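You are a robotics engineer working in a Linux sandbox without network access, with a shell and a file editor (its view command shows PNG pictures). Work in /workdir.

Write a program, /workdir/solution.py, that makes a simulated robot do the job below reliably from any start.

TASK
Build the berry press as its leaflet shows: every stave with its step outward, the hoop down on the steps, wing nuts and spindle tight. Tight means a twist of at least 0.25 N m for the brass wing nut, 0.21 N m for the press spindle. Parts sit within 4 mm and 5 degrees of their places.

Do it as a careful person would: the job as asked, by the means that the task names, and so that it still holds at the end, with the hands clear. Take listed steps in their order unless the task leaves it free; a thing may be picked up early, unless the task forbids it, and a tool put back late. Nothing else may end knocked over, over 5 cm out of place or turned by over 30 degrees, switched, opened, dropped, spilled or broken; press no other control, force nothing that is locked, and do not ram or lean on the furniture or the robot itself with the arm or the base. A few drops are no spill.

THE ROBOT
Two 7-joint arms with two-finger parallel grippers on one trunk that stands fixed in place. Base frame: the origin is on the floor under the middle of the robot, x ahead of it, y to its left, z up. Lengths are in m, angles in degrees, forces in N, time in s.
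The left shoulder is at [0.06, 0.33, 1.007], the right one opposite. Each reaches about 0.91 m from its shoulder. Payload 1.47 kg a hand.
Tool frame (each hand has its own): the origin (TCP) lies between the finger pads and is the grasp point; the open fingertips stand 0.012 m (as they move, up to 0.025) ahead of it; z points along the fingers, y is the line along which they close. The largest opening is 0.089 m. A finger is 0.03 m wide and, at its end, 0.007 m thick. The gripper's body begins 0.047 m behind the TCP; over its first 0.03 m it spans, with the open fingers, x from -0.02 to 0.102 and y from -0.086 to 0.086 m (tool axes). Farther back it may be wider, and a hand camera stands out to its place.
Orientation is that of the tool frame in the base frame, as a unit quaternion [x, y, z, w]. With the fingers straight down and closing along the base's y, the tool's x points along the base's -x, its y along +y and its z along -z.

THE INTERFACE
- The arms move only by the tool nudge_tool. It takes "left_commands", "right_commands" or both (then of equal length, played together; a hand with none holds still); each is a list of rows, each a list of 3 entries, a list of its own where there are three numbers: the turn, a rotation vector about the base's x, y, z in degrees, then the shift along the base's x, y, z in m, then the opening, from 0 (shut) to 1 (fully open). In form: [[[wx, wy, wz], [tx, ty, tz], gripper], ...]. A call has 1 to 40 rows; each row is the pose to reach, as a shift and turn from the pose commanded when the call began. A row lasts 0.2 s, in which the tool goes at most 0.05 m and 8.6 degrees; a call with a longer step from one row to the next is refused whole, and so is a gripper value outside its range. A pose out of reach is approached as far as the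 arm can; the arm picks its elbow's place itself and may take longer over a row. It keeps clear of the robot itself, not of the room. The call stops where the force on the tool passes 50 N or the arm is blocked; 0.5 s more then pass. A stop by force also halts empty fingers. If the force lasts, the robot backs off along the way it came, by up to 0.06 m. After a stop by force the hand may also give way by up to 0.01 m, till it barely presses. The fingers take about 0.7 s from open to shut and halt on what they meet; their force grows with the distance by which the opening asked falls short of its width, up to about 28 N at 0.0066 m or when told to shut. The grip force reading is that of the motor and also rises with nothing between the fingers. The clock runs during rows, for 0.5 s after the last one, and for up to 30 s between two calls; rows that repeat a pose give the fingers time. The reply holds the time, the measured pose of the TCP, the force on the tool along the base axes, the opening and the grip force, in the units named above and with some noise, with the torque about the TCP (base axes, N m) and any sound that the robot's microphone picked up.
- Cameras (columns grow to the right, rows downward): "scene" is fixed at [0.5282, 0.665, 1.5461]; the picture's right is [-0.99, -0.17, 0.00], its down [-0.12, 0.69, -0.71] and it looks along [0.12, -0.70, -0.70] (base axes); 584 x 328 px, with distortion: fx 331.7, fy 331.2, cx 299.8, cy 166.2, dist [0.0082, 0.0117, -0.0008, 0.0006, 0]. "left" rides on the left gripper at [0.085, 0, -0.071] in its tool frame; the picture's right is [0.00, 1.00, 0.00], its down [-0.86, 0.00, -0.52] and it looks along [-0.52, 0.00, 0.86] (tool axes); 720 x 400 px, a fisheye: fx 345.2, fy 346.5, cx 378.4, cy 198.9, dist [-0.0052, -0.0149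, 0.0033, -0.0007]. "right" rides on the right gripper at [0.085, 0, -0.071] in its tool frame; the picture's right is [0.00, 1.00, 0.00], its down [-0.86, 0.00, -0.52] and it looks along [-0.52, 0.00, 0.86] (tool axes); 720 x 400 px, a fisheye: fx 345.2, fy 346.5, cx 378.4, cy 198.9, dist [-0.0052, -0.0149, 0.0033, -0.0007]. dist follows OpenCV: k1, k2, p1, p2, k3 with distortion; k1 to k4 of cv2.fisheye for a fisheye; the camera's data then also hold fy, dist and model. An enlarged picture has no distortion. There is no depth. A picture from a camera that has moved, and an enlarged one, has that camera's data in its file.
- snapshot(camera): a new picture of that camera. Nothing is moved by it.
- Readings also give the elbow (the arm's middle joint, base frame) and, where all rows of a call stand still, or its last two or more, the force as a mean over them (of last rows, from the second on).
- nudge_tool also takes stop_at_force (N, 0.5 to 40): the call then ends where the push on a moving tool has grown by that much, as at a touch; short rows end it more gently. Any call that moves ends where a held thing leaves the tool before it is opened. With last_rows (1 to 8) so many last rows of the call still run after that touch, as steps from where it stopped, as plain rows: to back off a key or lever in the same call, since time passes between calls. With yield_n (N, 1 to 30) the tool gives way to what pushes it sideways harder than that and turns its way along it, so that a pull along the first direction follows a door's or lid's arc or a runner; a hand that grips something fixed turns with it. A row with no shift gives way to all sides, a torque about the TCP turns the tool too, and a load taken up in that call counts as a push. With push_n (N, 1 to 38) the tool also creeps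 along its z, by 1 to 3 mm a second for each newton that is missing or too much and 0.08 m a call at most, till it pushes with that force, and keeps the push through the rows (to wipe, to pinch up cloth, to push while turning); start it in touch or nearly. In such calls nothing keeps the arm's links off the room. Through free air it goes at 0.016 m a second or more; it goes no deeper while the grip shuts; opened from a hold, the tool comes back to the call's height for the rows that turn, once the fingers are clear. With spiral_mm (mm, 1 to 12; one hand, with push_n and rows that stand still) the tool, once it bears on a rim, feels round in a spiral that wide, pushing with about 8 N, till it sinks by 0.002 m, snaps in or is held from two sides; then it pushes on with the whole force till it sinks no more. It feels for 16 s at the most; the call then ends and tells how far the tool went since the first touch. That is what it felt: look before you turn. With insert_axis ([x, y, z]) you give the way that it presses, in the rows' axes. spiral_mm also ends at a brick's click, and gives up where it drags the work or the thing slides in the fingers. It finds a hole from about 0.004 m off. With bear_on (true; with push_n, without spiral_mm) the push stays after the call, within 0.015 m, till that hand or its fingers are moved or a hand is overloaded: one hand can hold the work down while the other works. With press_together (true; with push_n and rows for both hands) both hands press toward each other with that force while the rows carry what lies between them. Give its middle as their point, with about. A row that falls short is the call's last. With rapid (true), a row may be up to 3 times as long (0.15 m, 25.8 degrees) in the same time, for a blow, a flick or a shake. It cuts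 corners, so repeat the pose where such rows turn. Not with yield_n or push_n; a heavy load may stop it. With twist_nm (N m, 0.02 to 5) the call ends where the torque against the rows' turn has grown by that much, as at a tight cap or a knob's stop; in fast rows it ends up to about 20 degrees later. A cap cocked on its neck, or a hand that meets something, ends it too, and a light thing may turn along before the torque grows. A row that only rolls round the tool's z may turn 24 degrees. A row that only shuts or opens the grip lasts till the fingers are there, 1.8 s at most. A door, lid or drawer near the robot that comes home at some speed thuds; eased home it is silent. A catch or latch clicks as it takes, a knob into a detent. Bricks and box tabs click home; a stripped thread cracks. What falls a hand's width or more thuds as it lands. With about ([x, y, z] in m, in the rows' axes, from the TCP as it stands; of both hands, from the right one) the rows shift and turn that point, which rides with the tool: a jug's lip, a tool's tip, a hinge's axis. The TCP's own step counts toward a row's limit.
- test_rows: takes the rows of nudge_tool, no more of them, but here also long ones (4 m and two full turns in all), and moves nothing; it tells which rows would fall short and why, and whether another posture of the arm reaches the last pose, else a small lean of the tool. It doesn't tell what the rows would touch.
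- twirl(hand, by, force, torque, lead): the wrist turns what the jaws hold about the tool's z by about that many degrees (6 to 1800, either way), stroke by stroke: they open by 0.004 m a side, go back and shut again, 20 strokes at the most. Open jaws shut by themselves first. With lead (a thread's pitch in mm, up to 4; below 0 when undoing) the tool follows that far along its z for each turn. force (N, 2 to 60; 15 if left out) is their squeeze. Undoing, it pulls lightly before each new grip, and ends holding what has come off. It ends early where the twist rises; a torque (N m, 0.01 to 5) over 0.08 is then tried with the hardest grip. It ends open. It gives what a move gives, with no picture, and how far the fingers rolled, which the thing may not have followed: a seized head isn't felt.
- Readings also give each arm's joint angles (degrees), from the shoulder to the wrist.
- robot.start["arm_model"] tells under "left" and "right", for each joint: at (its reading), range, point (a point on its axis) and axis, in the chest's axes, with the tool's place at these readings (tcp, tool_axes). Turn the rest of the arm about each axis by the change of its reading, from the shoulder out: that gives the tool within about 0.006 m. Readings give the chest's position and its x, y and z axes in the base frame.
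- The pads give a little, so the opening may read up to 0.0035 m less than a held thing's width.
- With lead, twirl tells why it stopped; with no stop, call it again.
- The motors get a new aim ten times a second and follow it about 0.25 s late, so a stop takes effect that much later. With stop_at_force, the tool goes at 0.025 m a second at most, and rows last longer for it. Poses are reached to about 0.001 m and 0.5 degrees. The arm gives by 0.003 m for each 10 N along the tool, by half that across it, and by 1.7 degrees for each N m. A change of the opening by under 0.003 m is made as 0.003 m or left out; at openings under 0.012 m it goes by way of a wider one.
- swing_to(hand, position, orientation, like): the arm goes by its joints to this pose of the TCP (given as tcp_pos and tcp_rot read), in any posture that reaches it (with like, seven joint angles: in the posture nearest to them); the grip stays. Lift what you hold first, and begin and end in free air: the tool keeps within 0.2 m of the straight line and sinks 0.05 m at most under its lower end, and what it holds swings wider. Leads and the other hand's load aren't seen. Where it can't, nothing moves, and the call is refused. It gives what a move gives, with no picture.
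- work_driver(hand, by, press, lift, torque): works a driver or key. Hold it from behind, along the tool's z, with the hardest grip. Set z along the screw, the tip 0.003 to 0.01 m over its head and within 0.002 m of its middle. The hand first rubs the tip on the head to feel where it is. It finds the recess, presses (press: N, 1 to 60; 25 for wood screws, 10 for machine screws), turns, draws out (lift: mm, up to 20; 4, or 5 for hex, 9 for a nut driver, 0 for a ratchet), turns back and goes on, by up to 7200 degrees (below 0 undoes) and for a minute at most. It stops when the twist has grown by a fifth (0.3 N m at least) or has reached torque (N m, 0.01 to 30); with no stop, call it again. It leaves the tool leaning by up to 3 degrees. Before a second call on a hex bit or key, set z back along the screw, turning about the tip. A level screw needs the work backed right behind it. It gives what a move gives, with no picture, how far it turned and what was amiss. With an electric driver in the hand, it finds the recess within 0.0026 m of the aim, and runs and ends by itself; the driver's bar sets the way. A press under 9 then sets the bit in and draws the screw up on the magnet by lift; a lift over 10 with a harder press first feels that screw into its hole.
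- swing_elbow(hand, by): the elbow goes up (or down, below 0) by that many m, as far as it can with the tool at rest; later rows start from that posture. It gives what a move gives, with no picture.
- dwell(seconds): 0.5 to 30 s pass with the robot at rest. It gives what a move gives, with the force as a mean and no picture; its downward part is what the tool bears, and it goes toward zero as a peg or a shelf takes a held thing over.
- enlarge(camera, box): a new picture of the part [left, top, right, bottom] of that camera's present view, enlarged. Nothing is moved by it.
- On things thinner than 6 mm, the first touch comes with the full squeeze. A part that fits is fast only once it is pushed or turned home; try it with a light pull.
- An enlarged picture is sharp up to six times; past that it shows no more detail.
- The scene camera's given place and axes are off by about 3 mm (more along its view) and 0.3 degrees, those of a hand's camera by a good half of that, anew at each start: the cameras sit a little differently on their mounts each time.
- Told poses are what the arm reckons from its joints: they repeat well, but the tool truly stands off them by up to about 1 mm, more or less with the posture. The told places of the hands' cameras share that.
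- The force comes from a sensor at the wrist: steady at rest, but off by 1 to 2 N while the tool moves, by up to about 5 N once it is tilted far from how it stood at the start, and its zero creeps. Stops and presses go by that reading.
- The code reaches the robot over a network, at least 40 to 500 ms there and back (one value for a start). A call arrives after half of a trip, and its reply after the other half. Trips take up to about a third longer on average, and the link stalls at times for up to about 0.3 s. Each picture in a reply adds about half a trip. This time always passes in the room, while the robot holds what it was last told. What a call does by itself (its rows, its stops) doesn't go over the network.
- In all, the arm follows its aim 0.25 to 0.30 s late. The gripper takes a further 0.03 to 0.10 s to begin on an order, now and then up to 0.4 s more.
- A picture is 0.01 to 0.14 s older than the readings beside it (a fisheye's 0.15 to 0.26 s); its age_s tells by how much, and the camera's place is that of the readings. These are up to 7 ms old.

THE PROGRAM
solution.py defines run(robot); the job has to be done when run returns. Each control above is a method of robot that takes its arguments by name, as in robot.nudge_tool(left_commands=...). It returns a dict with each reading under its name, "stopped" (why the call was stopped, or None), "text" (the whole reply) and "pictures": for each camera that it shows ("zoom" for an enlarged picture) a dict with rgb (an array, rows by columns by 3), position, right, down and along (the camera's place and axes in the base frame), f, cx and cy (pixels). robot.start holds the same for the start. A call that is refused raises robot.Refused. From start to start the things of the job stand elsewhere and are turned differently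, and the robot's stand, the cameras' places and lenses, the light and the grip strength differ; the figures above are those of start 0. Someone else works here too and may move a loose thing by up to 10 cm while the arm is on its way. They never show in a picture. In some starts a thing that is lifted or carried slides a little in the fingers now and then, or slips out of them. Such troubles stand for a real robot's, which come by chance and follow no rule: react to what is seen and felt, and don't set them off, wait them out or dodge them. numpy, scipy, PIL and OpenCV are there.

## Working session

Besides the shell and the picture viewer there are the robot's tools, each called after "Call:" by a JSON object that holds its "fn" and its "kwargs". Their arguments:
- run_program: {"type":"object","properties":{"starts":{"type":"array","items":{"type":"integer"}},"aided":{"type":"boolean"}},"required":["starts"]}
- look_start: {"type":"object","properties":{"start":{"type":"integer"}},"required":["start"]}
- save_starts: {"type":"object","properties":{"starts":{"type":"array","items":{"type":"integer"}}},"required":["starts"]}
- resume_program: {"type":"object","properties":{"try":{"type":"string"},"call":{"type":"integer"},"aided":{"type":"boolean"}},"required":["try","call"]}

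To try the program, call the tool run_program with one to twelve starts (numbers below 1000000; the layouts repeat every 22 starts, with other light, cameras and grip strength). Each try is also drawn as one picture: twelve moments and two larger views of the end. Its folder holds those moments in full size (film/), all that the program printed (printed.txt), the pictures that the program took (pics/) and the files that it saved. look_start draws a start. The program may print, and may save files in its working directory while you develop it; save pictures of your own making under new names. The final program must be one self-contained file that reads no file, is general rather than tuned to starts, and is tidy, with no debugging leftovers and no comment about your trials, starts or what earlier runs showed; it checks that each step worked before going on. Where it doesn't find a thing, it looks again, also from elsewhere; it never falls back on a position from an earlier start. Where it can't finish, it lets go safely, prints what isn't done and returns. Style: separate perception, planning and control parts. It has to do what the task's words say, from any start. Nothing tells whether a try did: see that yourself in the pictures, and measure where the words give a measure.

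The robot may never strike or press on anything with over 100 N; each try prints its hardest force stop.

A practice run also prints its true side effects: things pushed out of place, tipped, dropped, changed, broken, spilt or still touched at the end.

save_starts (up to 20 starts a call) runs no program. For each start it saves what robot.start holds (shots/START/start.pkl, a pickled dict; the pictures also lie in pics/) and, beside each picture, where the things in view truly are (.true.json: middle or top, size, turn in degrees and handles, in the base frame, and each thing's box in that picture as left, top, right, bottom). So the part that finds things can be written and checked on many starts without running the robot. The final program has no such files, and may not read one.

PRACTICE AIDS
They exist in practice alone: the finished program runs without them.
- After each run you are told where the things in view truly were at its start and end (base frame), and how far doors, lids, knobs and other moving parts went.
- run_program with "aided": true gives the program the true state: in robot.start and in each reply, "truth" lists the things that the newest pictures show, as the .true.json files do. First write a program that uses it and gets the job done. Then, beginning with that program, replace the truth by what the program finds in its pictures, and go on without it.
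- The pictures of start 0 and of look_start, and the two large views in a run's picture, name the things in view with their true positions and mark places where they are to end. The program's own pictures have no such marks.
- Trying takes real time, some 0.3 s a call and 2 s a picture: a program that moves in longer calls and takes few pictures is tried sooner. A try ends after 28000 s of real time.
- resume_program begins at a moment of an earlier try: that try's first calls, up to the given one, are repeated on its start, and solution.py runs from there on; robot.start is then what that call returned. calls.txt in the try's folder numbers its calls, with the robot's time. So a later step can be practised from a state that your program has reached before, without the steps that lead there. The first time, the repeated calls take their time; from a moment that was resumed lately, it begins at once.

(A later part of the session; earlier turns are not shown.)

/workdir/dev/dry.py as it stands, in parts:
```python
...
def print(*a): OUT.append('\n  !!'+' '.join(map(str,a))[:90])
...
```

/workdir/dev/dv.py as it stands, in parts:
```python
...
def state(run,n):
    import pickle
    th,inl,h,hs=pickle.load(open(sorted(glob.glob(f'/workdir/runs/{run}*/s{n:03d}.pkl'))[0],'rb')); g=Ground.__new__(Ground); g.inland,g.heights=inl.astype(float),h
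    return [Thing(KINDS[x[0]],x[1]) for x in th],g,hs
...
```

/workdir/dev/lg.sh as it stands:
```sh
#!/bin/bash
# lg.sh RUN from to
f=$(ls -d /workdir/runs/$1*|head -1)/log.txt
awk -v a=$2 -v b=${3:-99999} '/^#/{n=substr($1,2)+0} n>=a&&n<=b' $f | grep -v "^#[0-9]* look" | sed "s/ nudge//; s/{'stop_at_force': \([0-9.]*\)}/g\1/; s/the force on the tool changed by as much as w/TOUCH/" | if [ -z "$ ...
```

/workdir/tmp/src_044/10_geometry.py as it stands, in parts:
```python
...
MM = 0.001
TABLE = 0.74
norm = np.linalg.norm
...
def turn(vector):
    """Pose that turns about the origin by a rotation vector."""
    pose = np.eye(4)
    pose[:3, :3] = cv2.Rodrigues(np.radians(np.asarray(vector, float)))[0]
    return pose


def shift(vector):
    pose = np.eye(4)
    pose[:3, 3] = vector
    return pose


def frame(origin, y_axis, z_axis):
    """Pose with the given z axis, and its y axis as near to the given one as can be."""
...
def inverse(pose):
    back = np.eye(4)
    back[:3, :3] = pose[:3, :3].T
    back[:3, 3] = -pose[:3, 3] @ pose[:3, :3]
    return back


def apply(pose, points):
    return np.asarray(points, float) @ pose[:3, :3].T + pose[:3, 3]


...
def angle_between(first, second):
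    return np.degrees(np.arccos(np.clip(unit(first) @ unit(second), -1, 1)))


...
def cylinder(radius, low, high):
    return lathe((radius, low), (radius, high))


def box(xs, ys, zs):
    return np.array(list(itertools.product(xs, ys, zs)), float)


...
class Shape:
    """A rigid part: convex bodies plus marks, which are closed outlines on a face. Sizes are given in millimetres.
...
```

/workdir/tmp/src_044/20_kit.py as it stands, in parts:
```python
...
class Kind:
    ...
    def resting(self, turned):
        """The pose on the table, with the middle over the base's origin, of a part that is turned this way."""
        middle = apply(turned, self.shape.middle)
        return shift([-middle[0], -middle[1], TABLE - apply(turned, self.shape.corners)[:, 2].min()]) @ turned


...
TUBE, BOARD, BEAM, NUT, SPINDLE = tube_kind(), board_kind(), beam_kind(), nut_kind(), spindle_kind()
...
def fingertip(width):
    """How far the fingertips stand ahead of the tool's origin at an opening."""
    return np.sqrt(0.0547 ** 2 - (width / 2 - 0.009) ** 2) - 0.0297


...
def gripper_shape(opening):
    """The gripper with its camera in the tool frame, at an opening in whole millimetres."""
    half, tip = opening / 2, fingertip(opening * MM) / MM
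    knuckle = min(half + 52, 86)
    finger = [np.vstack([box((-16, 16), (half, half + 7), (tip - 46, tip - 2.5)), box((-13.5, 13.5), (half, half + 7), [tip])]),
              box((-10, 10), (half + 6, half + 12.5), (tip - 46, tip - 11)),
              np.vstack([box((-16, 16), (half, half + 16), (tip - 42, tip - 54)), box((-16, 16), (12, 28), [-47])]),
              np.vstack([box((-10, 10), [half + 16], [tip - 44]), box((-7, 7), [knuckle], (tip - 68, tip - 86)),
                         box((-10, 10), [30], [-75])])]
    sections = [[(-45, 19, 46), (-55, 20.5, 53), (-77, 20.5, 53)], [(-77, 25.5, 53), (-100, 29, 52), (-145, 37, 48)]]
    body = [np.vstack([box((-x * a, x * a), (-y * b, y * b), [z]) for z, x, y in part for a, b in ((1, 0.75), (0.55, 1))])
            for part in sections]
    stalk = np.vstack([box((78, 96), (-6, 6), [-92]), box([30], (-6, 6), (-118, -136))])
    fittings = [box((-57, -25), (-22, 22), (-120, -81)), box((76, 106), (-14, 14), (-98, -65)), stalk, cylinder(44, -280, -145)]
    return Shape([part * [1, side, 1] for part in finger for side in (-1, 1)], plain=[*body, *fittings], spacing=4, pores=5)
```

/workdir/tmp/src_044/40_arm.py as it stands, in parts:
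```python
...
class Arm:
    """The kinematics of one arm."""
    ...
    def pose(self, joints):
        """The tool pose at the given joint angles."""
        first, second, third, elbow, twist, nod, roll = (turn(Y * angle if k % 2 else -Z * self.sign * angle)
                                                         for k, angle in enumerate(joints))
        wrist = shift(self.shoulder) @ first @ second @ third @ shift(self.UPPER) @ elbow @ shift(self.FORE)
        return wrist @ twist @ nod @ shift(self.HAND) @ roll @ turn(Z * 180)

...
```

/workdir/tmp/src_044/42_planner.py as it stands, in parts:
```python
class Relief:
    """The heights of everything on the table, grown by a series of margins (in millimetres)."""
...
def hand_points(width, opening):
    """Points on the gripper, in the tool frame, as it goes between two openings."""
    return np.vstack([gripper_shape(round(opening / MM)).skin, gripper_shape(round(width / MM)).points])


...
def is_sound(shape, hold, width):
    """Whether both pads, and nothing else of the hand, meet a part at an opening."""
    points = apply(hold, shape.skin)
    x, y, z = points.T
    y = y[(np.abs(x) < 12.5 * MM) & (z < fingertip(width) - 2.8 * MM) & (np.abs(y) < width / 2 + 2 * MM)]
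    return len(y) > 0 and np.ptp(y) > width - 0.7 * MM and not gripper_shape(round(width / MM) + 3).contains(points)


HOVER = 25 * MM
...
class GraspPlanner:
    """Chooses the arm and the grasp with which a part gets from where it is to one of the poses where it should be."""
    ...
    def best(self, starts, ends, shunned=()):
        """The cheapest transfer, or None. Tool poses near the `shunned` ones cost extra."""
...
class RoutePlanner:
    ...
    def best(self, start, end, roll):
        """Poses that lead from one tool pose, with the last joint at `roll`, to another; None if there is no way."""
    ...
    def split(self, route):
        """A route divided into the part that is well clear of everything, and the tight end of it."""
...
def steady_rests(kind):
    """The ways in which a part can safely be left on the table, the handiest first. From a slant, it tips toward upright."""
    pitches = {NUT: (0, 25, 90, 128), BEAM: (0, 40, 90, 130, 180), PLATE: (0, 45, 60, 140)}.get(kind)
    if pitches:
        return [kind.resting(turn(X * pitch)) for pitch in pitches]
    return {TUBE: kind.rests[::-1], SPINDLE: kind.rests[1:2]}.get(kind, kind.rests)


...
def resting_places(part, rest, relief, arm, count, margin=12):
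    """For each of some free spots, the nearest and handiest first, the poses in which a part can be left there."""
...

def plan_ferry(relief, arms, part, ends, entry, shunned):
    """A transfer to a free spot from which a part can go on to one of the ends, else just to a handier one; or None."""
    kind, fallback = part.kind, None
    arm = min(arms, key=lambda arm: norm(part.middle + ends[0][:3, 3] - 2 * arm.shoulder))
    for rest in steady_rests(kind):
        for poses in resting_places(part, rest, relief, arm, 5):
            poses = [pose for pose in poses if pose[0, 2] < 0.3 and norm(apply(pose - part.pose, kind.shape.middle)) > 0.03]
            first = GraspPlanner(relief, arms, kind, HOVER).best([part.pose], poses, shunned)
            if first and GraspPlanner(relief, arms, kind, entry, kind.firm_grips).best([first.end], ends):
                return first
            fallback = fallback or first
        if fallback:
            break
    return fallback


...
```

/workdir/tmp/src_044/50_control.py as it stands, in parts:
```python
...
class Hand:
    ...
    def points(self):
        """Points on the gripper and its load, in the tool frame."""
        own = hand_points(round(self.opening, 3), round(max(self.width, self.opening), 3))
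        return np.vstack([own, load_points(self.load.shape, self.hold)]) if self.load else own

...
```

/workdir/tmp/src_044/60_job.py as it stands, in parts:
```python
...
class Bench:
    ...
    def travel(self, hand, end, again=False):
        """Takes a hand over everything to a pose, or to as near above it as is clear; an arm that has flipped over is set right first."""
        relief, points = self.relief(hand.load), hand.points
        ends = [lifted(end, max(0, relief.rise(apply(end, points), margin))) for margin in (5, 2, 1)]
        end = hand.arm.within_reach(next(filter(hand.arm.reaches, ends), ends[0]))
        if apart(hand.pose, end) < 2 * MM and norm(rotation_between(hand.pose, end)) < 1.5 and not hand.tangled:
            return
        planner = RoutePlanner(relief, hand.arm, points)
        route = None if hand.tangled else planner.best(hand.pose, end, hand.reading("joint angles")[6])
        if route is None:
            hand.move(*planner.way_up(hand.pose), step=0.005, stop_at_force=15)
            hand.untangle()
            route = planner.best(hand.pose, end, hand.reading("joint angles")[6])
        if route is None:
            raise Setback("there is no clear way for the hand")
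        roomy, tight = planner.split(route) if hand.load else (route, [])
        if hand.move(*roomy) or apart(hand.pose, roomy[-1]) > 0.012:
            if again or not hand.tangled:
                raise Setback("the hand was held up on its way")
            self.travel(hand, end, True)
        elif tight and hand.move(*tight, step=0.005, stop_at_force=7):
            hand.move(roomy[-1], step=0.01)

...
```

View /workdir/tmp/m.png

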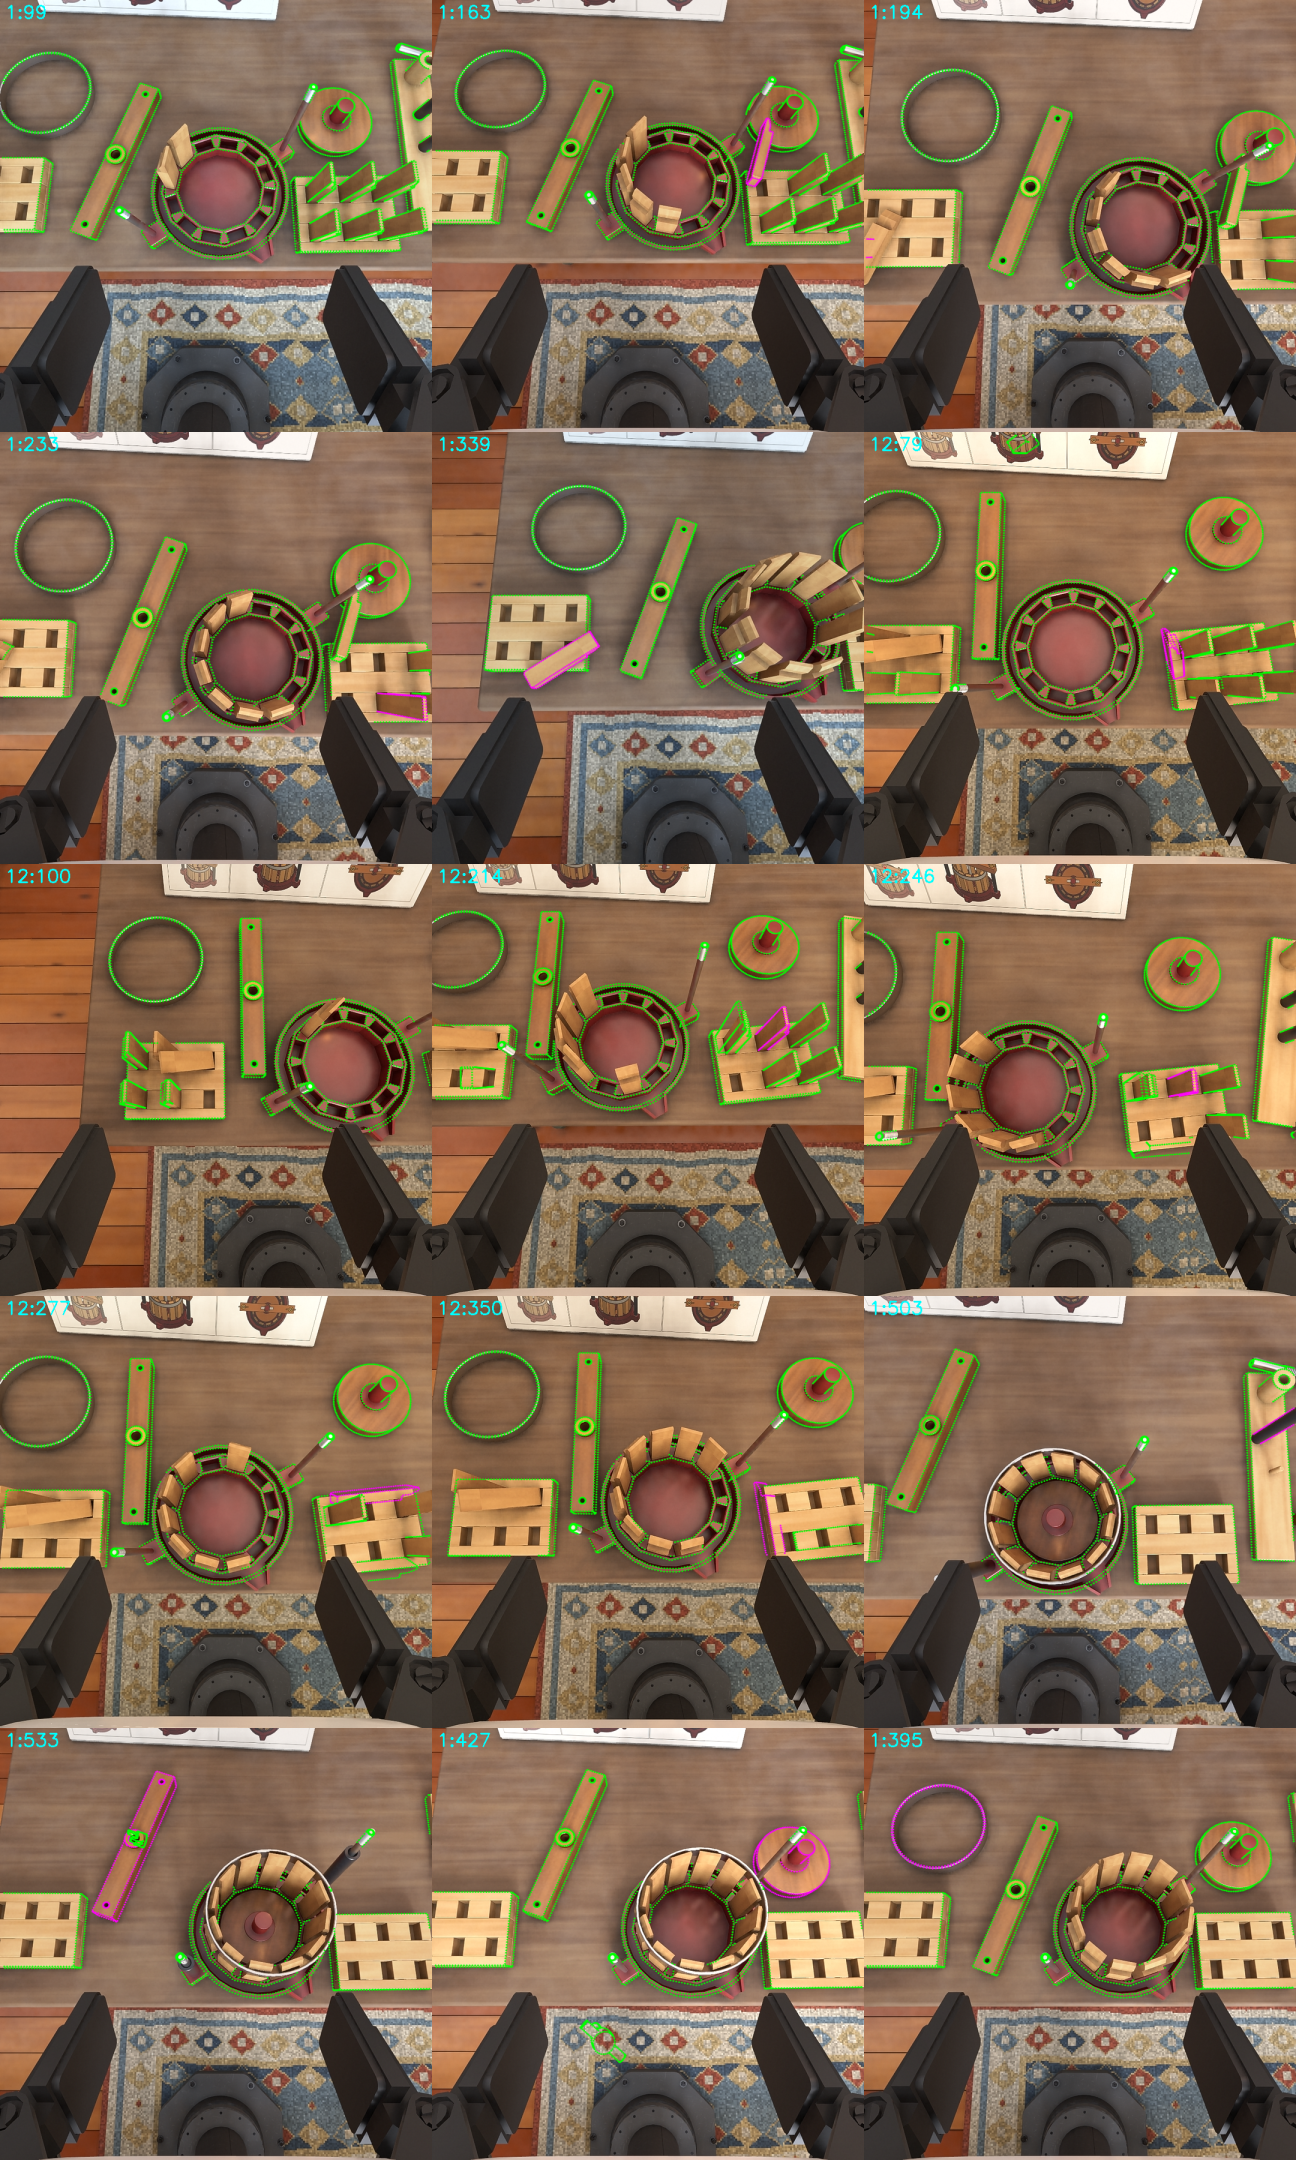

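```bash
cd /workdir && python - <<'E'
def rep(p,old,new):
    s=open(p).read(); assert old in s,old; open(p,'w').write(s.replace(old,new))
rep('src/20_kit.py',"""    sections = [[(-45, 19, 46), (-55, 20.5, 53), (-77, 20.5, 53)], [(-77, 25.5, 53), (-100, 29, 52), (-145, 37, 48)]]
    body = [np.vstack([box((-x * a, x * a), (-y * b, y * b), [z]) for z, x, y in part for a, b in ((1, 0.75), (0.55, 1))])
            for part in sections]
    stalk = np.vstack([box((78, 96), (-6, 6), [-92]), box([30], (-6, 6), (-118, -136))])
    fittings = [box((-57, -25), (-22, 22), (-120, -81)), box((76, 106), (-14, 14), (-98, -65)), stalk, cylinder(44, -280, -145)]
    return Shape([part * [1, side, 1] for part in finger for side in (-1, 1)], plain=[*body, *fittings], spacing=4, pores=5)
""","""    sections = [(-45, 19, 46), (-55, 20.5, 53), (-77, 25.5, 53), (-100, 29, 52), (-145, 37, 48)]
    body = np.vstack([*(box((-x * a, x * a), (-y * b, y * b), [z]) for z, x, y in sections for a, b in ((1, 0.75), (0.55, 1))),
                      box([-57], (-22, 22), (-120, -81))])
    stalk = np.vstack([box((78, 96), (-6, 6), [-92]), box([30], (-6, 6), (-118, -136))])
    camera, flange = box((76, 106), (-14, 14), (-98, -65)), cylinder(44, -280, -145)
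    return Shape([part * [1, side, 1] for part in finger for side in (-1, 1)], plain=[body, stalk, camera, flange], spacing=4, pores=5)
""")
rep('src/50_control.py',"""        own = hand_points(round(self.opening, 3), round(max(self.width, self.opening), 3))
""","""        own = hand_points(*sorted(round(width, 3) for width in (self.opening, self.opening if self.load else self.width)))
""")
rep('src/60_job.py',"roomy, tight = planner.split(route) if hand.load else (route, [])","roomy, tight = planner.split(route)")
E
W=175 dev/lg.sh 044_start12 903 985 | grep -v "^#.* w88\.[0-9] \|register\|TRACK [a-z ]*  (" | head -70
```

```text
#903 t2755 l 2  (599.3 46.4 975.3 y-60.7 t7.3) F 0.8 -1.3 -1.4 w0.0 j7 -3  
!! PRINT 903 Setback: the beam slipped out of the fingers.
    seated beam (600.1 44.3 888.3 y-60.4 t0.6) moved 0.1 -0.1 20.0 rot 0.5 0.4 0.3 score 0.23 0.22 0.24 
    TRACK beam * (811.1 198.1 766.4 y-65.4 t1.0) moved 69.3 29.7 -2.2 like 0.84 
#908 t2786 l 26  (810.4 199.3 829.8 y-65.3 t22.6) F 0.8 -1.3 -1.3 w60.0 j7 -44  
    refit beam (811.8 198.4 768.2 y-65.3 t1.0) moved 0.7 0.3 1.8 rot 0.1 0.0 0.1 score 0.91  
#910 t2788 l 2  (811.2 199.6 832.0 y-65.3 t22.6) F 0.7 -1.3 -1.6 w46.0 j7 -45  
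#911 t2792 l 14 g7 (810.9 199.9 771.5 y-65.3 t22.6) F 0.7 -1.4 -1.3 w46.0 j7 -46  
#912 t2793 l 2  (811.0 199.7 771.8 y-65.3 t22.7) F 1.0 -1.6 -1.2 w31.9 j7 -46  
#913 t2795 l 6  (810.9 199.4 811.1 y-65.3 t22.7) F 0.5 -1.1 -3.2 w31.9 j7 -44  
#914 t2802 l 32  (720.0 248.6 796.4 y80.5 t22.6) F 0.5 -2.6 -3.3 w31.9 j7 123  
    held beam (720.1 250.2 792.4 y80.4 t0.2) moved -0.1 0.2 -0.4 rot -0.1 -0.0 0.0 score 0.93  TRUTH d 1.2 7.2 -0.6 dyaw 0.4 tilt 179
#916 t2804 l 2  (720.0 248.5 796.6 y80.5 t22.6) F 0.6 -2.7 -3.2 w31.9 j7 123  
#917 t2807 l 11 g4 (719.9 248.4 771.6 y80.5 t22.6) F 0.9 -2.7 -1.8 w31.9 j7 124  TOUCH
#918 t2808 l 2  (719.9 248.4 771.6 y80.5 t22.6) F 0.4 -2.5 -1.5 w45.6 j7 124  
#919 t2811 l 13 g10 (719.5 248.4 831.7 y80.5 t22.6) F 0.5 -2.7 -1.8 w45.6 j7 121  
    TRACK beam * (720.3 250.3 767.4 y80.5 t0.2) moved 0.3 0.3 -0.2 like 0.87 TRUTH d 1.4 7.3 -0.6 dyaw 0.5 tilt 180
#924 t2829 l 24  (720.7 250.1 829.9 y80.3 t0.3) F 0.6 -1.6 -1.3 w60.0 j7 112  
    refit beam (719.9 250.4 768.0 y80.5 t0.2) moved -0.4 0.1 0.6 rot 0.0 -0.0 0.1 score 0.93  TRUTH d 1.0 7.3 0.0 dyaw 0.5 tilt 180
#926 t2830 l 2  (719.9 250.1 831.2 y80.3 t0.3) F 0.4 -1.5 -1.3 w46.0 j7 112  
#927 t2834 l 14 g7 (720.0 249.9 771.0 y80.3 t0.3) F 0.6 -1.6 -1.1 w46.0 j7 114  
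#928 t2836 l 2  (719.8 249.9 771.0 y80.3 t0.3) F 0.2 -1.5 -1.1 w31.9 j7 114  
#929 t2838 l 6  (719.8 250.4 810.6 y80.3 t0.3) F 0.5 -1.6 -3.1 w31.9 j7 113  
#930 t2844 l 28  (719.3 290.8 796.3 y-79.9 t0.0) F 0.5 -1.5 -2.7 w31.9 j7 -48  
    held beam (719.7 290.4 793.1 y100.3 t0.2) moved 0.3 0.0 -0.3 rot -0.2 0.0 0.2 score 0.96  TRUTH d 1.7 -6.6 0.1 dyaw 0.3 tilt 180
#932 t2846 l 2  (719.9 289.8 795.8 y-80.4 t0.0) F 0.4 -1.6 -2.7 w31.9 j7 -48  
#933 t2848 l 11 g4 (719.9 289.6 770.8 y-80.4 t0.0) F 1.1 -1.8 -1.5 w31.9 j7 -48  TOUCH
#934 t2850 l 2  (719.9 289.6 770.8 y-80.4 t0.0) F 0.8 -1.7 -1.1 w45.6 j7 -48  
#935 t2853 l 13 g10 (719.5 289.5 830.9 y-80.4 t0.0) F 0.5 -1.7 -1.5 w45.6 j7 -49  
    TRACK beam * (719.3 290.4 767.7 y99.6 t0.3) moved -1.0 1.2 0.2 like 0.87 TRUTH d 0.3 -5.7 -0.3 dyaw -0.4 tilt 180
#940 t2871 l 24  (719.3 290.7 830.8 y-80.3 t0.2) F 0.6 -1.7 -1.3 w60.4 j7 -49  
    refit beam (720.0 290.5 768.0 y99.7 t0.3) moved 0.6 0.1 0.3 rot 0.0 0.0 0.1 score 0.91  TRUTH d 0.9 -5.6 -0.0 dyaw -0.3 tilt 180
#942 t2872 l 2  (719.2 290.5 830.6 y-80.3 t0.2) F 0.6 -1.8 -1.4 w45.6 j7 -49  
#943 t2876 l 14 g7 (719.9 290.8 770.9 y-80.3 t0.2) F 0.3 -1.6 -1.0 w45.6 j7 -48  
#944 t2877 l 2  (719.8 290.8 770.8 y-80.3 t0.0) F -0.1 -1.7 -1.1 w31.9 j7 -48  
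#945 t2879 l 6  (719.6 290.7 810.7 y-80.3 t0.2) F 0.4 -1.5 -3.0 w31.9 j7 -49  
#946 t2886 l 28  (720.1 249.5 796.0 y80.1 t0.5) F 0.2 -1.8 -3.1 w31.9 j7 112  
    held beam (719.5 253.9 793.0 y80.2 t5.9) moved 0.8 3.9 -0.1 rot -1.0 -5.9 0.1 score 1.00  TRUTH d 1.9 9.6 0.1 dyaw 0.2 tilt 180
#948 t2888 l 2  (720.7 245.8 795.4 y80.1 t6.2) F 0.4 -1.5 -2.7 w31.9 j7 108  
#949 t2890 l 11 g4 (721.1 245.6 772.0 y80.2 t6.1) F 0.7 -1.5 -1.1 w31.9 j7 108  TOUCH
#950 t2892 l 2  (721.1 245.6 772.1 y80.2 t6.1) F 0.2 -1.5 -1.0 w45.6 j7 108  
#951 t2895 l 13 g10 (727.6 245.0 832.1 y80.0 t6.1) F 0.3 -1.6 -1.3 w45.6 j7 105  
    TRACK beam * (719.1 251.3 768.6 y80.1 t0.4) moved -1.1 1.2 -0.6 like 0.87 TRUTH d 2.1 11.2 0.6 dyaw 0.1 tilt 180
#956 t2914 l 24  (719.2 251.0 830.9 y80.2 t0.2) F 0.4 -1.7 -1.1 w60.4 j7 112  
    refit beam (719.0 252.3 768.4 y80.2 t0.3) moved -0.2 1.1 -0.2 rot 0.0 -0.0 0.1 score 0.96  TRUTH d 2.0 12.3 0.4 dyaw 0.2 tilt 180
#958 t2915 l 2  (718.9 252.1 831.3 y80.2 t0.2) F 0.4 -1.9 -1.2 w46.4 j7 112  
#959 t2919 l 14 g7 (718.8 251.8 770.9 y80.2 t0.2) F 0.3 -1.7 -1.2 w46.4 j7 112  
#960 t2920 l 2  (718.9 251.8 771.1 y80.2 t0.2) F 0.5 -1.6 -1.4 w31.9 j7 113  
#961 t2922 l 6  (718.7 252.3 811.0 y80.2 t0.2) F 0.5 -1.7 -3.2 w31.9 j7 112  
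#962 t2929 l 28  (720.1 290.3 795.9 y-79.9 t0.1) F 0.4 -1.9 -3.1 w31.9 j7 -48  
    held beam (720.3 289.8 792.6 y100.2 t0.1) moved 0.1 0.0 -0.6 rot 0.0 0.0 0.0 score 0.96  TRUTH d 2.3 -11.3 -0.4 dyaw 0.2 tilt 180
#964 t2930 l 2  (720.1 290.4 796.1 y-79.9 t0.1) F 0.4 -2.0 -3.0 w31.9 j7 -48  
#965 t2933 l 11 g4 (719.8 290.3 771.1 y-79.9 t0.2) F 0.9 -2.0 -1.6 w31.9 j7 -48  TOUCH
#966 t2934 l 2  (719.8 290.3 771.1 y-79.9 t0.2) F 0.8 -2.0 -1.4 w45.6 j7 -48  
#967 t2937 l 13 g10 (719.3 290.0 831.0 y-80.0 t0.2) F 0.7 -1.8 -1.4 w45.6 j7 -49  
    TRACK beam * (719.5 289.0 767.3 y100.0 t0.1) moved -0.5 -0.8 -0.4 like 0.86 TRUTH d 1.5 -12.1 -0.7 dyaw 0.0 tilt 180
#972 t2955 l 24  (719.7 289.3 829.9 y-80.3 t0.2) F 0.6 -1.9 -1.4 w59.7 j7 -49  
    refit beam (720.0 289.8 768.0 y100.1 t0.1) moved 0.5 0.9 0.7 rot 0.0 0.0 0.1 score 0.93  TRUTH d 2.0 -11.2 0.0 dyaw 0.1 tilt 180
#974 t2957 l 2  (719.7 289.2 830.1 y-80.3 t0.2) F 0.6 -1.7 -1.4 w45.6 j7 -49  
#975 t2960 l 14 g7 (720.6 289.4 770.8 y-80.3 t0.2) F 0.6 -1.8 -1.1 w45.6 j7 -48  
#976 t2962 l 2  (720.6 289.4 770.8 y-80.3 t0.3) F 0.9 -1.9 -1.2 w31.9 j7 -48  
#977 t2964 l 6  (720.4 289.4 810.2 y-80.3 t0.2) F 0.4 -1.9 -2.9 w31.9 j7 -49  
#978 t2970 l 28  (719.9 250.5 795.5 y79.9 t0.3) F 0.2 -1.8 -3.3 w31.9 j7 112  
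    held beam (718.0 246.3 792.8 y80.2 t5.9) moved -0.4 -4.0 0.1 rot -1.2 -5.8 0.3 score 1.00  TRUTH d 2.4 8.1 -0.2 dyaw 0.2 tilt 180
#980 t2973 l 2  (722.4 254.1 795.7 y79.3 t5.9) F 0.8 -1.6 -3.1 w31.9 j7 106  
#981 t2975 l 11 g4 (722.9 253.9 772.2 y79.3 t5.8) F 0.5 -1.6 -1.5 w31.9 j7 107  TOUCH
#982 t2977 l 2  (722.1 254.5 772.2 y79.3 t5.8) F 0.5 -1.7 -1.2 w45.6 j7 107  
#983 t2980 l 13 g10 (727.8 253.1 832.1 y79.3 t5.8) F 0.5 -1.9 -1.4 w45.6 j7 104  
```

```bash
cd /workdir && cat dev/drops.py | head -40; cat > tmp/e22.py <<'E'
exec(open('dev/dv.py').read())
for pitch in (140,135,130,125,120):
    rest=BEAM.resting(turn(X*pitch))
    for g in BEAM.grips:
        if g.line[1]<.9: continue
        o=[]
        for depth in (9,5,2):
            tool=rest@frame(g.point,g.line,Z)@shift(Z*(depth*MM-fingertip(g.width)))
            o.append(('%.1f'%((TABLE-apply(tool,hand_points(g.width,g.width+.007))[:,2].min())*1000),is_sound(BEAM.shape,inverse(tool)@rest,g.width)))
        print(pitch,g.point*1000,o)
E
OMP_NUM_THREADS=1 python tmp/e22.py
```

```text
"""planner-only test of dropped parts: python dev/drops.py KIND[:rest,..] N LAYOUT..."""
import sys; ARGS=sys.argv[1:]; sys.argv=['x']
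exec(open('/workdir/dev/dry.py').read())
import builtins
def snapshots(L):
    f=f'/workdir/tmp/S_{L:02d}.pkl'
    if not os.path.exists(f):
        S={}; _i=Assembly.install
        def inst(A,seat):
            b=A.bench
            S.setdefault(seat.name,([(t.kind.name,t.pose,t in b.built) for t in b.things],[s.name for s in A.seats])); return _i(A,seat)
        Assembly.install=inst; dry(L); Assembly.install=_i; pickle.dump(S,open(f,'wb'))
    return pickle.load(open(f,'rb'))
def settled(t):
    """what a part let go on the table comes to"""
    tilt_=angle_between(t.pose[:3,2],Z); rests=t.kind.rests
    if t.kind is BEAM: rests=[rests[0 if tilt_<50 else 1 if tilt_<135 else 2]]
    if t.kind is NUT: rests=rests[:1] if tilt_<40 else rests[1:]
    if t.kind is PLATE: rests=rests[:1] if tilt_<75 else rests[1:]
    up=max((t.pose[:3,:3]@(r@w)[2,:3] for r in rests for w in t.kind.twins),key=lambda u:u[2]); pv=shift(t.middle)
    p=pv@turn(unit(np.cross(up,Z))*angle_between(up,Z))@inverse(pv)@t.pose
    t.pose=lifted(p,TABLE-apply(p,t.shape.corners)[:,2].min())
_pd=Handler.put_down
def put_down(s,hand,end,retreat):
    t=hand.load; _pd(s,hand,end,retreat); OUT.append('@%d'%round(angle_between(t.pose[:3,2],Z))); settled(t)
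Handler.put_down=put_down
_pu=Handler.push
def push(s,part): m=part.middle; _pu(s,part); OUT.append('push%s'%((part.middle-m)[:2]*1000).astype(int))
Handler.push=push
def setup(L,name):
    S=snapshots(L); th,seats=S[name]
    R.start={'chest position':[0,0,1.007],'pictures':{'left':1,'right':1}}
    for s in('left','right'): R.start.update({s+'_tcp_pos':[0,0,0],s+'_tcp_rot':[0,0,0,1],s+'_opening':.0888,s+'_ft_force':[0,0,0]})
    A=Assembly(R); b=A.bench; _,inl,h=pickle.load(open(f'/workdir/tmp/W_{L:02d}.pkl','rb')); b.ground=Ground.__new__(Ground); b.ground.inland,b.ground.heights=inl,h
    b.things=[Thing(KINDS[n],p) for n,p,_ in th]; b.built={t:inverse(th[0][1])@t.pose for t,x in zip(b.things,th) if x[2]}
    if not b.loose(BEAM): b.pan.shape=PAN.shape.joined(BEAM.shape,Z*.129)
    A.seats[:]=[s for n in seats for s in A.seats if s.name==n]
    for h in b.hands: p=b.rest_pose(h); put(h,p,h.arm.posture(p).joints)
    return A
def trial(L,kind,k,seed):
140 [ 0.  0. 13.] [('2.5', True), ('-0.6', True), ('-2.9', True)]
140 [40.  0. 13.] [('2.5', True), ('-0.6', True), ('-2.9', True)]
140 [ 0.   0.  18.5] [('6.7', True), ('3.6', True), ('1.3', True)]
140 [0. 0. 5.] [('-3.6', True), ('-6.7', True), ('-9.0', True)]
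135 [ 0.  0. 13.] [('3.6', True), ('0.8', True), ('-1.3', True)]
135 [40.  0. 13.] [('3.6', True), ('0.8', True), ('-1.3', True)]
135 [ 0.   0.  18.5] [('7.5', True), ('4.7', True), ('2.6', True)]
135 [0. 0. 5.] [('-2.0', True), ('-4.9', True), ('-7.0', True)]
130 [ 0.  0. 13.] [('4.7', True), ('2.2', True), ('0.2', True)]
130 [40.  0. 13.] [('4.7', True), ('2.2', True), ('0.2', True)]
130 [ 0.   0.  18.5] [('8.3', True), ('5.7', True), ('3.8', True)]
130 [0. 0. 5.] [('-0.4', True), ('-3.0', True), ('-4.9', True)]
125 [ 0.  0. 13.] [('5.8', True), ('3.5', True), ('1.8', True)]
125 [40.  0. 13.] [('5.8', True), ('3.5', True), ('1.8', True)]
125 [ 0.   0.  18.5] [('9.0', True), ('6.7', True), ('5.0', True)]
125 [0. 0. 5.] [('1.2', True), ('-1.1', True), ('-2.8', True)]
120 [ 0.  0. 13.] [('11.8', True), ('9.8', True), ('8.3', True)]
120 [40.  0. 13.] [('11.8', True), ('9.8', True), ('8.3', True)]
120 [ 0.   0.  18.5] [('14.6', True), ('12.6', True), ('11.1', True)]
120 [0. 0. 5.] [('7.8', True), ('5.8', True), ('4.3', True)]
```

```bash
cd /workdir && cat > tmp/e22.py <<'E'
exec(open('dev/dv.py').read())
th,g,hs=state('044_start12',1182); b=[t for t in th if t.kind is BEAM][0]; print(b.pose.round(3))
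R=Relief(g,[t for t in th if t is not b]); arms=[Arm(s,[0,0,1.007]) for s in ('left','right')]
for rest in steady_rests(BEAM):
    pl=resting_places(b,rest,R,arms[0],5); print(round(angle_between(rest[:3,2],Z)),[len(p) for p in pl])
    for poses in pl:
        poses = [pose for pose in poses if pose[0, 2] < 0.3 and norm(apply(pose - b.pose, BEAM.shape.middle)) > 0.03]
        t=GraspPlanner(R,arms,BEAM,HOVER).best([b.pose],poses); print('   ',len(poses),t and round(t.cost,1))
E
OMP_NUM_THREADS=1 python tmp/e22.py; grep -n "def _p" -A3 dev/trace.py | cut -c1-250
```

```text
[[ 0.809 -0.001 -0.578  0.774]
 [-0.578  0.001 -0.809  0.332]
 [ 0.     0.989  0.     0.756]
 [ 0.     0.     0.     1.   ]]
0 [4, 2, 2, 8, 4]
    4 None
    2 None
    0 None
    8 None
    4 None
40 [4, 2, 8, 8, 3]
    2 None
    1 None
    4 None
    4 None
    2 None
90 [4, 3, 2, 8, 1]
    2 3.0
    2 2.8
    0 None
    4 2.8
    1 2.8
130 [4, 2, 1, 8, 3]
    2 10.2
    1 10.1
    0 None
    4 6.7
    2 8.4
180 [4, 2, 2, 8, 4]
    4 None
    2 None
    0 None
    8 None
    4 None
3:def _p(p): return '(%s y%.1f t%.1f)'%(_f(p[:3,3]*1000),heading(p[:3,0]),min(angle_between(p[:3,2],Z),angle_between(p[:3,2],-Z)))
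4-_N=[0,0,0]; _T0=time.time(); _LOG=open('log.txt','w'); A=[None]
5-def log(*a): builtins.print(*a,file=_LOG,flush=True)
6-def print(*a):
```

```bash
cd /workdir && python - <<'E'
def rep(p,old,new):
    s=open(p).read(); assert old in s,old; open(p,'w').write(s.replace(old,new))
rep('src/42_planner.py',"""            poses = [pose for pose in poses if pose[0, 2] < 0.3 and norm(apply(pose - part.pose, kind.shape.middle)) > 0.03]
""","""            poses = [pose for pose in poses if not lies_head_away(pose) and norm(apply(pose - part.pose, kind.shape.middle)) > 0.03]
""")
rep('src/42_planner.py','''def plan_ferry(''','''def lies_head_away(pose):
    """Whether a part lies with its top away from the robot, so that it is hard to stand up."""
    return abs(pose[2, 2]) < 0.3 < pose[0, 2]


def plan_ferry(''')
E
sed -n 40,70p dev/drops.py; export OMP_NUM_THREADS=1; (timeout 500 python dev/drops.py beam:1,2 2 3 8 > tmp/a.txt 2>&1 &) ; timeout 500 python dev/drops.py beam:1,2 2 13 18 > tmp/b.txt 2>&1; cat tmp/a.txt tmp/b.txt | cut -c1-250
```

```text
def trial(L,kind,k,seed):
    rng=np.random.default_rng(seed*100+L); names=[s.name for s in leaflet_seats() if s.kind is kind]
    A=setup(L,names[rng.integers(len(names))]); b=A.bench; seat=A.seats[0]; part=A.candidates(seat)[0]
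    for o in b.loose(kind):
        if o is not part: b.built[o]=inverse(b.pan.pose)@o.pose
    del A.seats[1:]; Rl=b.relief(part)
    for _ in range(3000):
        f=rng.random()**2; xy=part.middle*(1-f)+f*(b.pan.pose@seat.pose)[:3,3]+rng.normal(0,.04,3)
        if seed>=500: xy=np.array([rng.uniform(.8,.92),rng.uniform(-.5,.1),0])
        p=shift(xy*[1,1,0])@turn(Z*rng.uniform(0,360))@kind.rests[k]
        if b.ground.from_edge(apply(p,part.shape.corners))>0 and Rl.rise(apply(p,part.shape.skin),0)<MM: break
    part.pose=p; OUT.clear(); t0=time.process_time(); Handler.ATTEMPTS=6; ok='ok'
    try: A.handler.persist(A.install,seat)
    except (Setback,Impasse) as e: ok='FAIL'
    builtins.print(ok,'L%d %s r%d s%d (%.2f %.2f) %ds'%(L,kind.name,k,seed,*xy[:2],time.process_time()-t0),' '.join(k for k,_ in itertools.groupby(OUT)).replace('\n','')[:260],flush=True)
if ARGS:
    name,_,ks=ARGS[0].partition(':'); kind=next(k for n,k in KINDS.items() if name in n)
    for L in ARGS[2:]:
        for k in (map(int,ks.split(',')) if ks else range(len(kind.rests))):
            for seed in range(int(ARGS[1])): trial(int(L),kind,k,seed+10*k)
ok L3 beam r1 s10 (0.68 0.14) 7s F-bea:L5.4/15>15/r5,20/w28 @90 F-bea:L9.6/0>50/r20,8/w28 @40
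ok L3 beam r1 s11 (0.66 0.14) 3s F-bea:L11.9/8>50/r2,20/w28 @40
ok L3 beam r2 s20 (0.76 0.21) 9s F-bea:L21.7/42>63/r20,3 @130 F-bea:L9.6/0>50/r20,8/w28 @40
ok L3 beam r2 s21 (0.70 0.24) 10s F-bea:L20.7/42>63/r12,3 @130 F-bea:L9.6/0>50/r20,8/w28 @40
ok L8 beam r1 s10 (0.65 0.17) 9s push[67  0] F-bea:L9.0/0>50/r20,20/w28 @40
ok L13 beam r1 s10 (0.69 0.25) 3s F-bea:L9.4/0>50/r20,8/w28 @40
ok L13 beam r1 s11 (0.62 0.21) 3s F-bea:L9.9/0>50/r8,8/w28 @40
ok L13 beam r2 s20 (0.62 0.21) 7s F-bea:L14.2/12>52/r3,20 @130 F-bea:L9.1/0>50/r20,8/w28 @40
ok L13 beam r2 s21 (0.62 0.20) 7s F-bea:L14.7/11>50/r3,20 @130 F-bea:L9.1/0>50/r20,8/w28 @40
ok L18 beam r1 s10 (0.66 0.21) 3s F-bea:L10.1/0>50/r20,8/w28 @40
ok L18 beam r1 s11 (0.64 0.26) 3s F-bea:L9.0/0>50/r8,20/w28 @40
ok L18 beam r2 s20 (0.71 0.24) 6s F-bea:L12.2/3>50/r20,8 @130 F-bea:L8.5/0>50/r20,20/w28 @40
ok L18 beam r2 s21 (0.66 0.24) 6s F-bea:L12.2/3>50/r20,8 @130 F-bea:L8.5/0>50/r20,20/w28 @40
```

```bash
cd /workdir && W=165 dev/lg.sh 044_start19 619 730 | grep "TRACK wing\|refit\|held\|PRINT\| g[457] \|yield" | sed 's/ TRUTH.*//; s/ moved.*score/ sc/; s/ moved.*like/ like/; s/ j7 [-0-9]*//' | head -60
```

```text
!! PRINT 619 Setback: the wing nut slipped out of the fingers.
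    TRACK wing nut * (929.3 -410.0 763.3 y-163.7 t1.8) like 0.88 
    refit wing nut (929.5 -410.1 763.3 y-159.6 t1.8) sc 0.91  
#628 t1744 r 13 g5 (922.0 -371.9 775.3 y-21.7 t48.1) F 1.4 0.9 1.9 w0.0  
#629 t1751 r 33 {'stop_at_force': 5, 'yield_n': 4} (880.6 -524.1 775.1 y-21.7 t48.1) F 1.2 1.5 1.8 w0.0  
    TRACK wing nut * (937.7 -442.0 749.9 y-154.2 t90.0) like 0.94 
    refit wing nut (936.1 -441.6 749.9 y-154.1 t90.0) sc 0.96 0.92 0.83 
#648 t1818 r 13 g5 (914.4 -391.3 767.9 y0.3 t48.2) F 1.5 1.3 1.9 w0.0  
#649 t1821 r 9 {'stop_at_force': 5, 'yield_n': 4} (914.5 -429.9 767.9 y0.4 t48.2) F 1.3 1.4 2.3 w0.0  
    TRACK wing nut * (938.8 -449.2 749.9 y-153.3 t90.0) like 0.90 
    refit wing nut (938.0 -449.2 749.9 y-153.8 t90.0) sc 0.94 0.94 0.88 
#664 t1889 r 13 g5 (915.5 -397.4 776.5 y179.7 t48.0) F 1.5 1.2 2.0 w0.0  
#665 t1892 r 9 {'stop_at_force': 5, 'yield_n': 4} (915.3 -435.7 776.9 y179.7 t48.2) F 1.5 1.1 2.4 w0.0  
    TRACK wing nut * (939.8 -451.3 749.9 y-152.8 t90.0) like 0.92 
    refit wing nut (938.7 -451.1 749.9 y-153.6 t90.0) sc 0.92 0.90 0.90 
#681 t1970 r 13 g5 (916.4 -398.8 776.7 y180.0 t47.9) F 1.5 0.3 1.4 w0.0  
#682 t1972 r 9 {'stop_at_force': 5, 'yield_n': 4} (916.9 -437.9 777.3 y180.0 t47.9) F 1.8 1.0 1.9 w0.0  
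    TRACK wing nut * (941.1 -453.3 749.9 y-151.7 t90.0) like 0.89 
    refit wing nut (940.7 -453.7 749.9 y-152.5 t90.0) sc 0.93 0.93 0.91 
#696 t2040 r 13 g5 (883.0 -422.7 781.4 y139.4 t48.1) F 2.0 0.6 1.8 w0.0  
#697 t2043 r 9 {'stop_at_force': 5, 'yield_n': 4} (916.2 -442.1 782.1 y139.4 t48.1) F 1.8 0.8 1.6 w0.0  
    TRACK wing nut * (940.8 -453.4 749.9 y-151.9 t90.0) like 0.91 
    refit wing nut (941.0 -453.9 749.9 y-152.8 t90.0) sc 0.92 0.91 0.90 
#717 t2130 r 13 g5 (883.3 -423.1 781.8 y138.8 t48.1) F 1.9 0.4 1.3 w0.0  
#718 t2132 r 9 {'stop_at_force': 5, 'yield_n': 4} (915.9 -441.7 781.3 y138.6 t48.1) F 2.0 0.3 1.4 w0.0  
    TRACK wing nut * (940.7 -453.2 749.9 y-151.8 t90.0) like 0.90 
```

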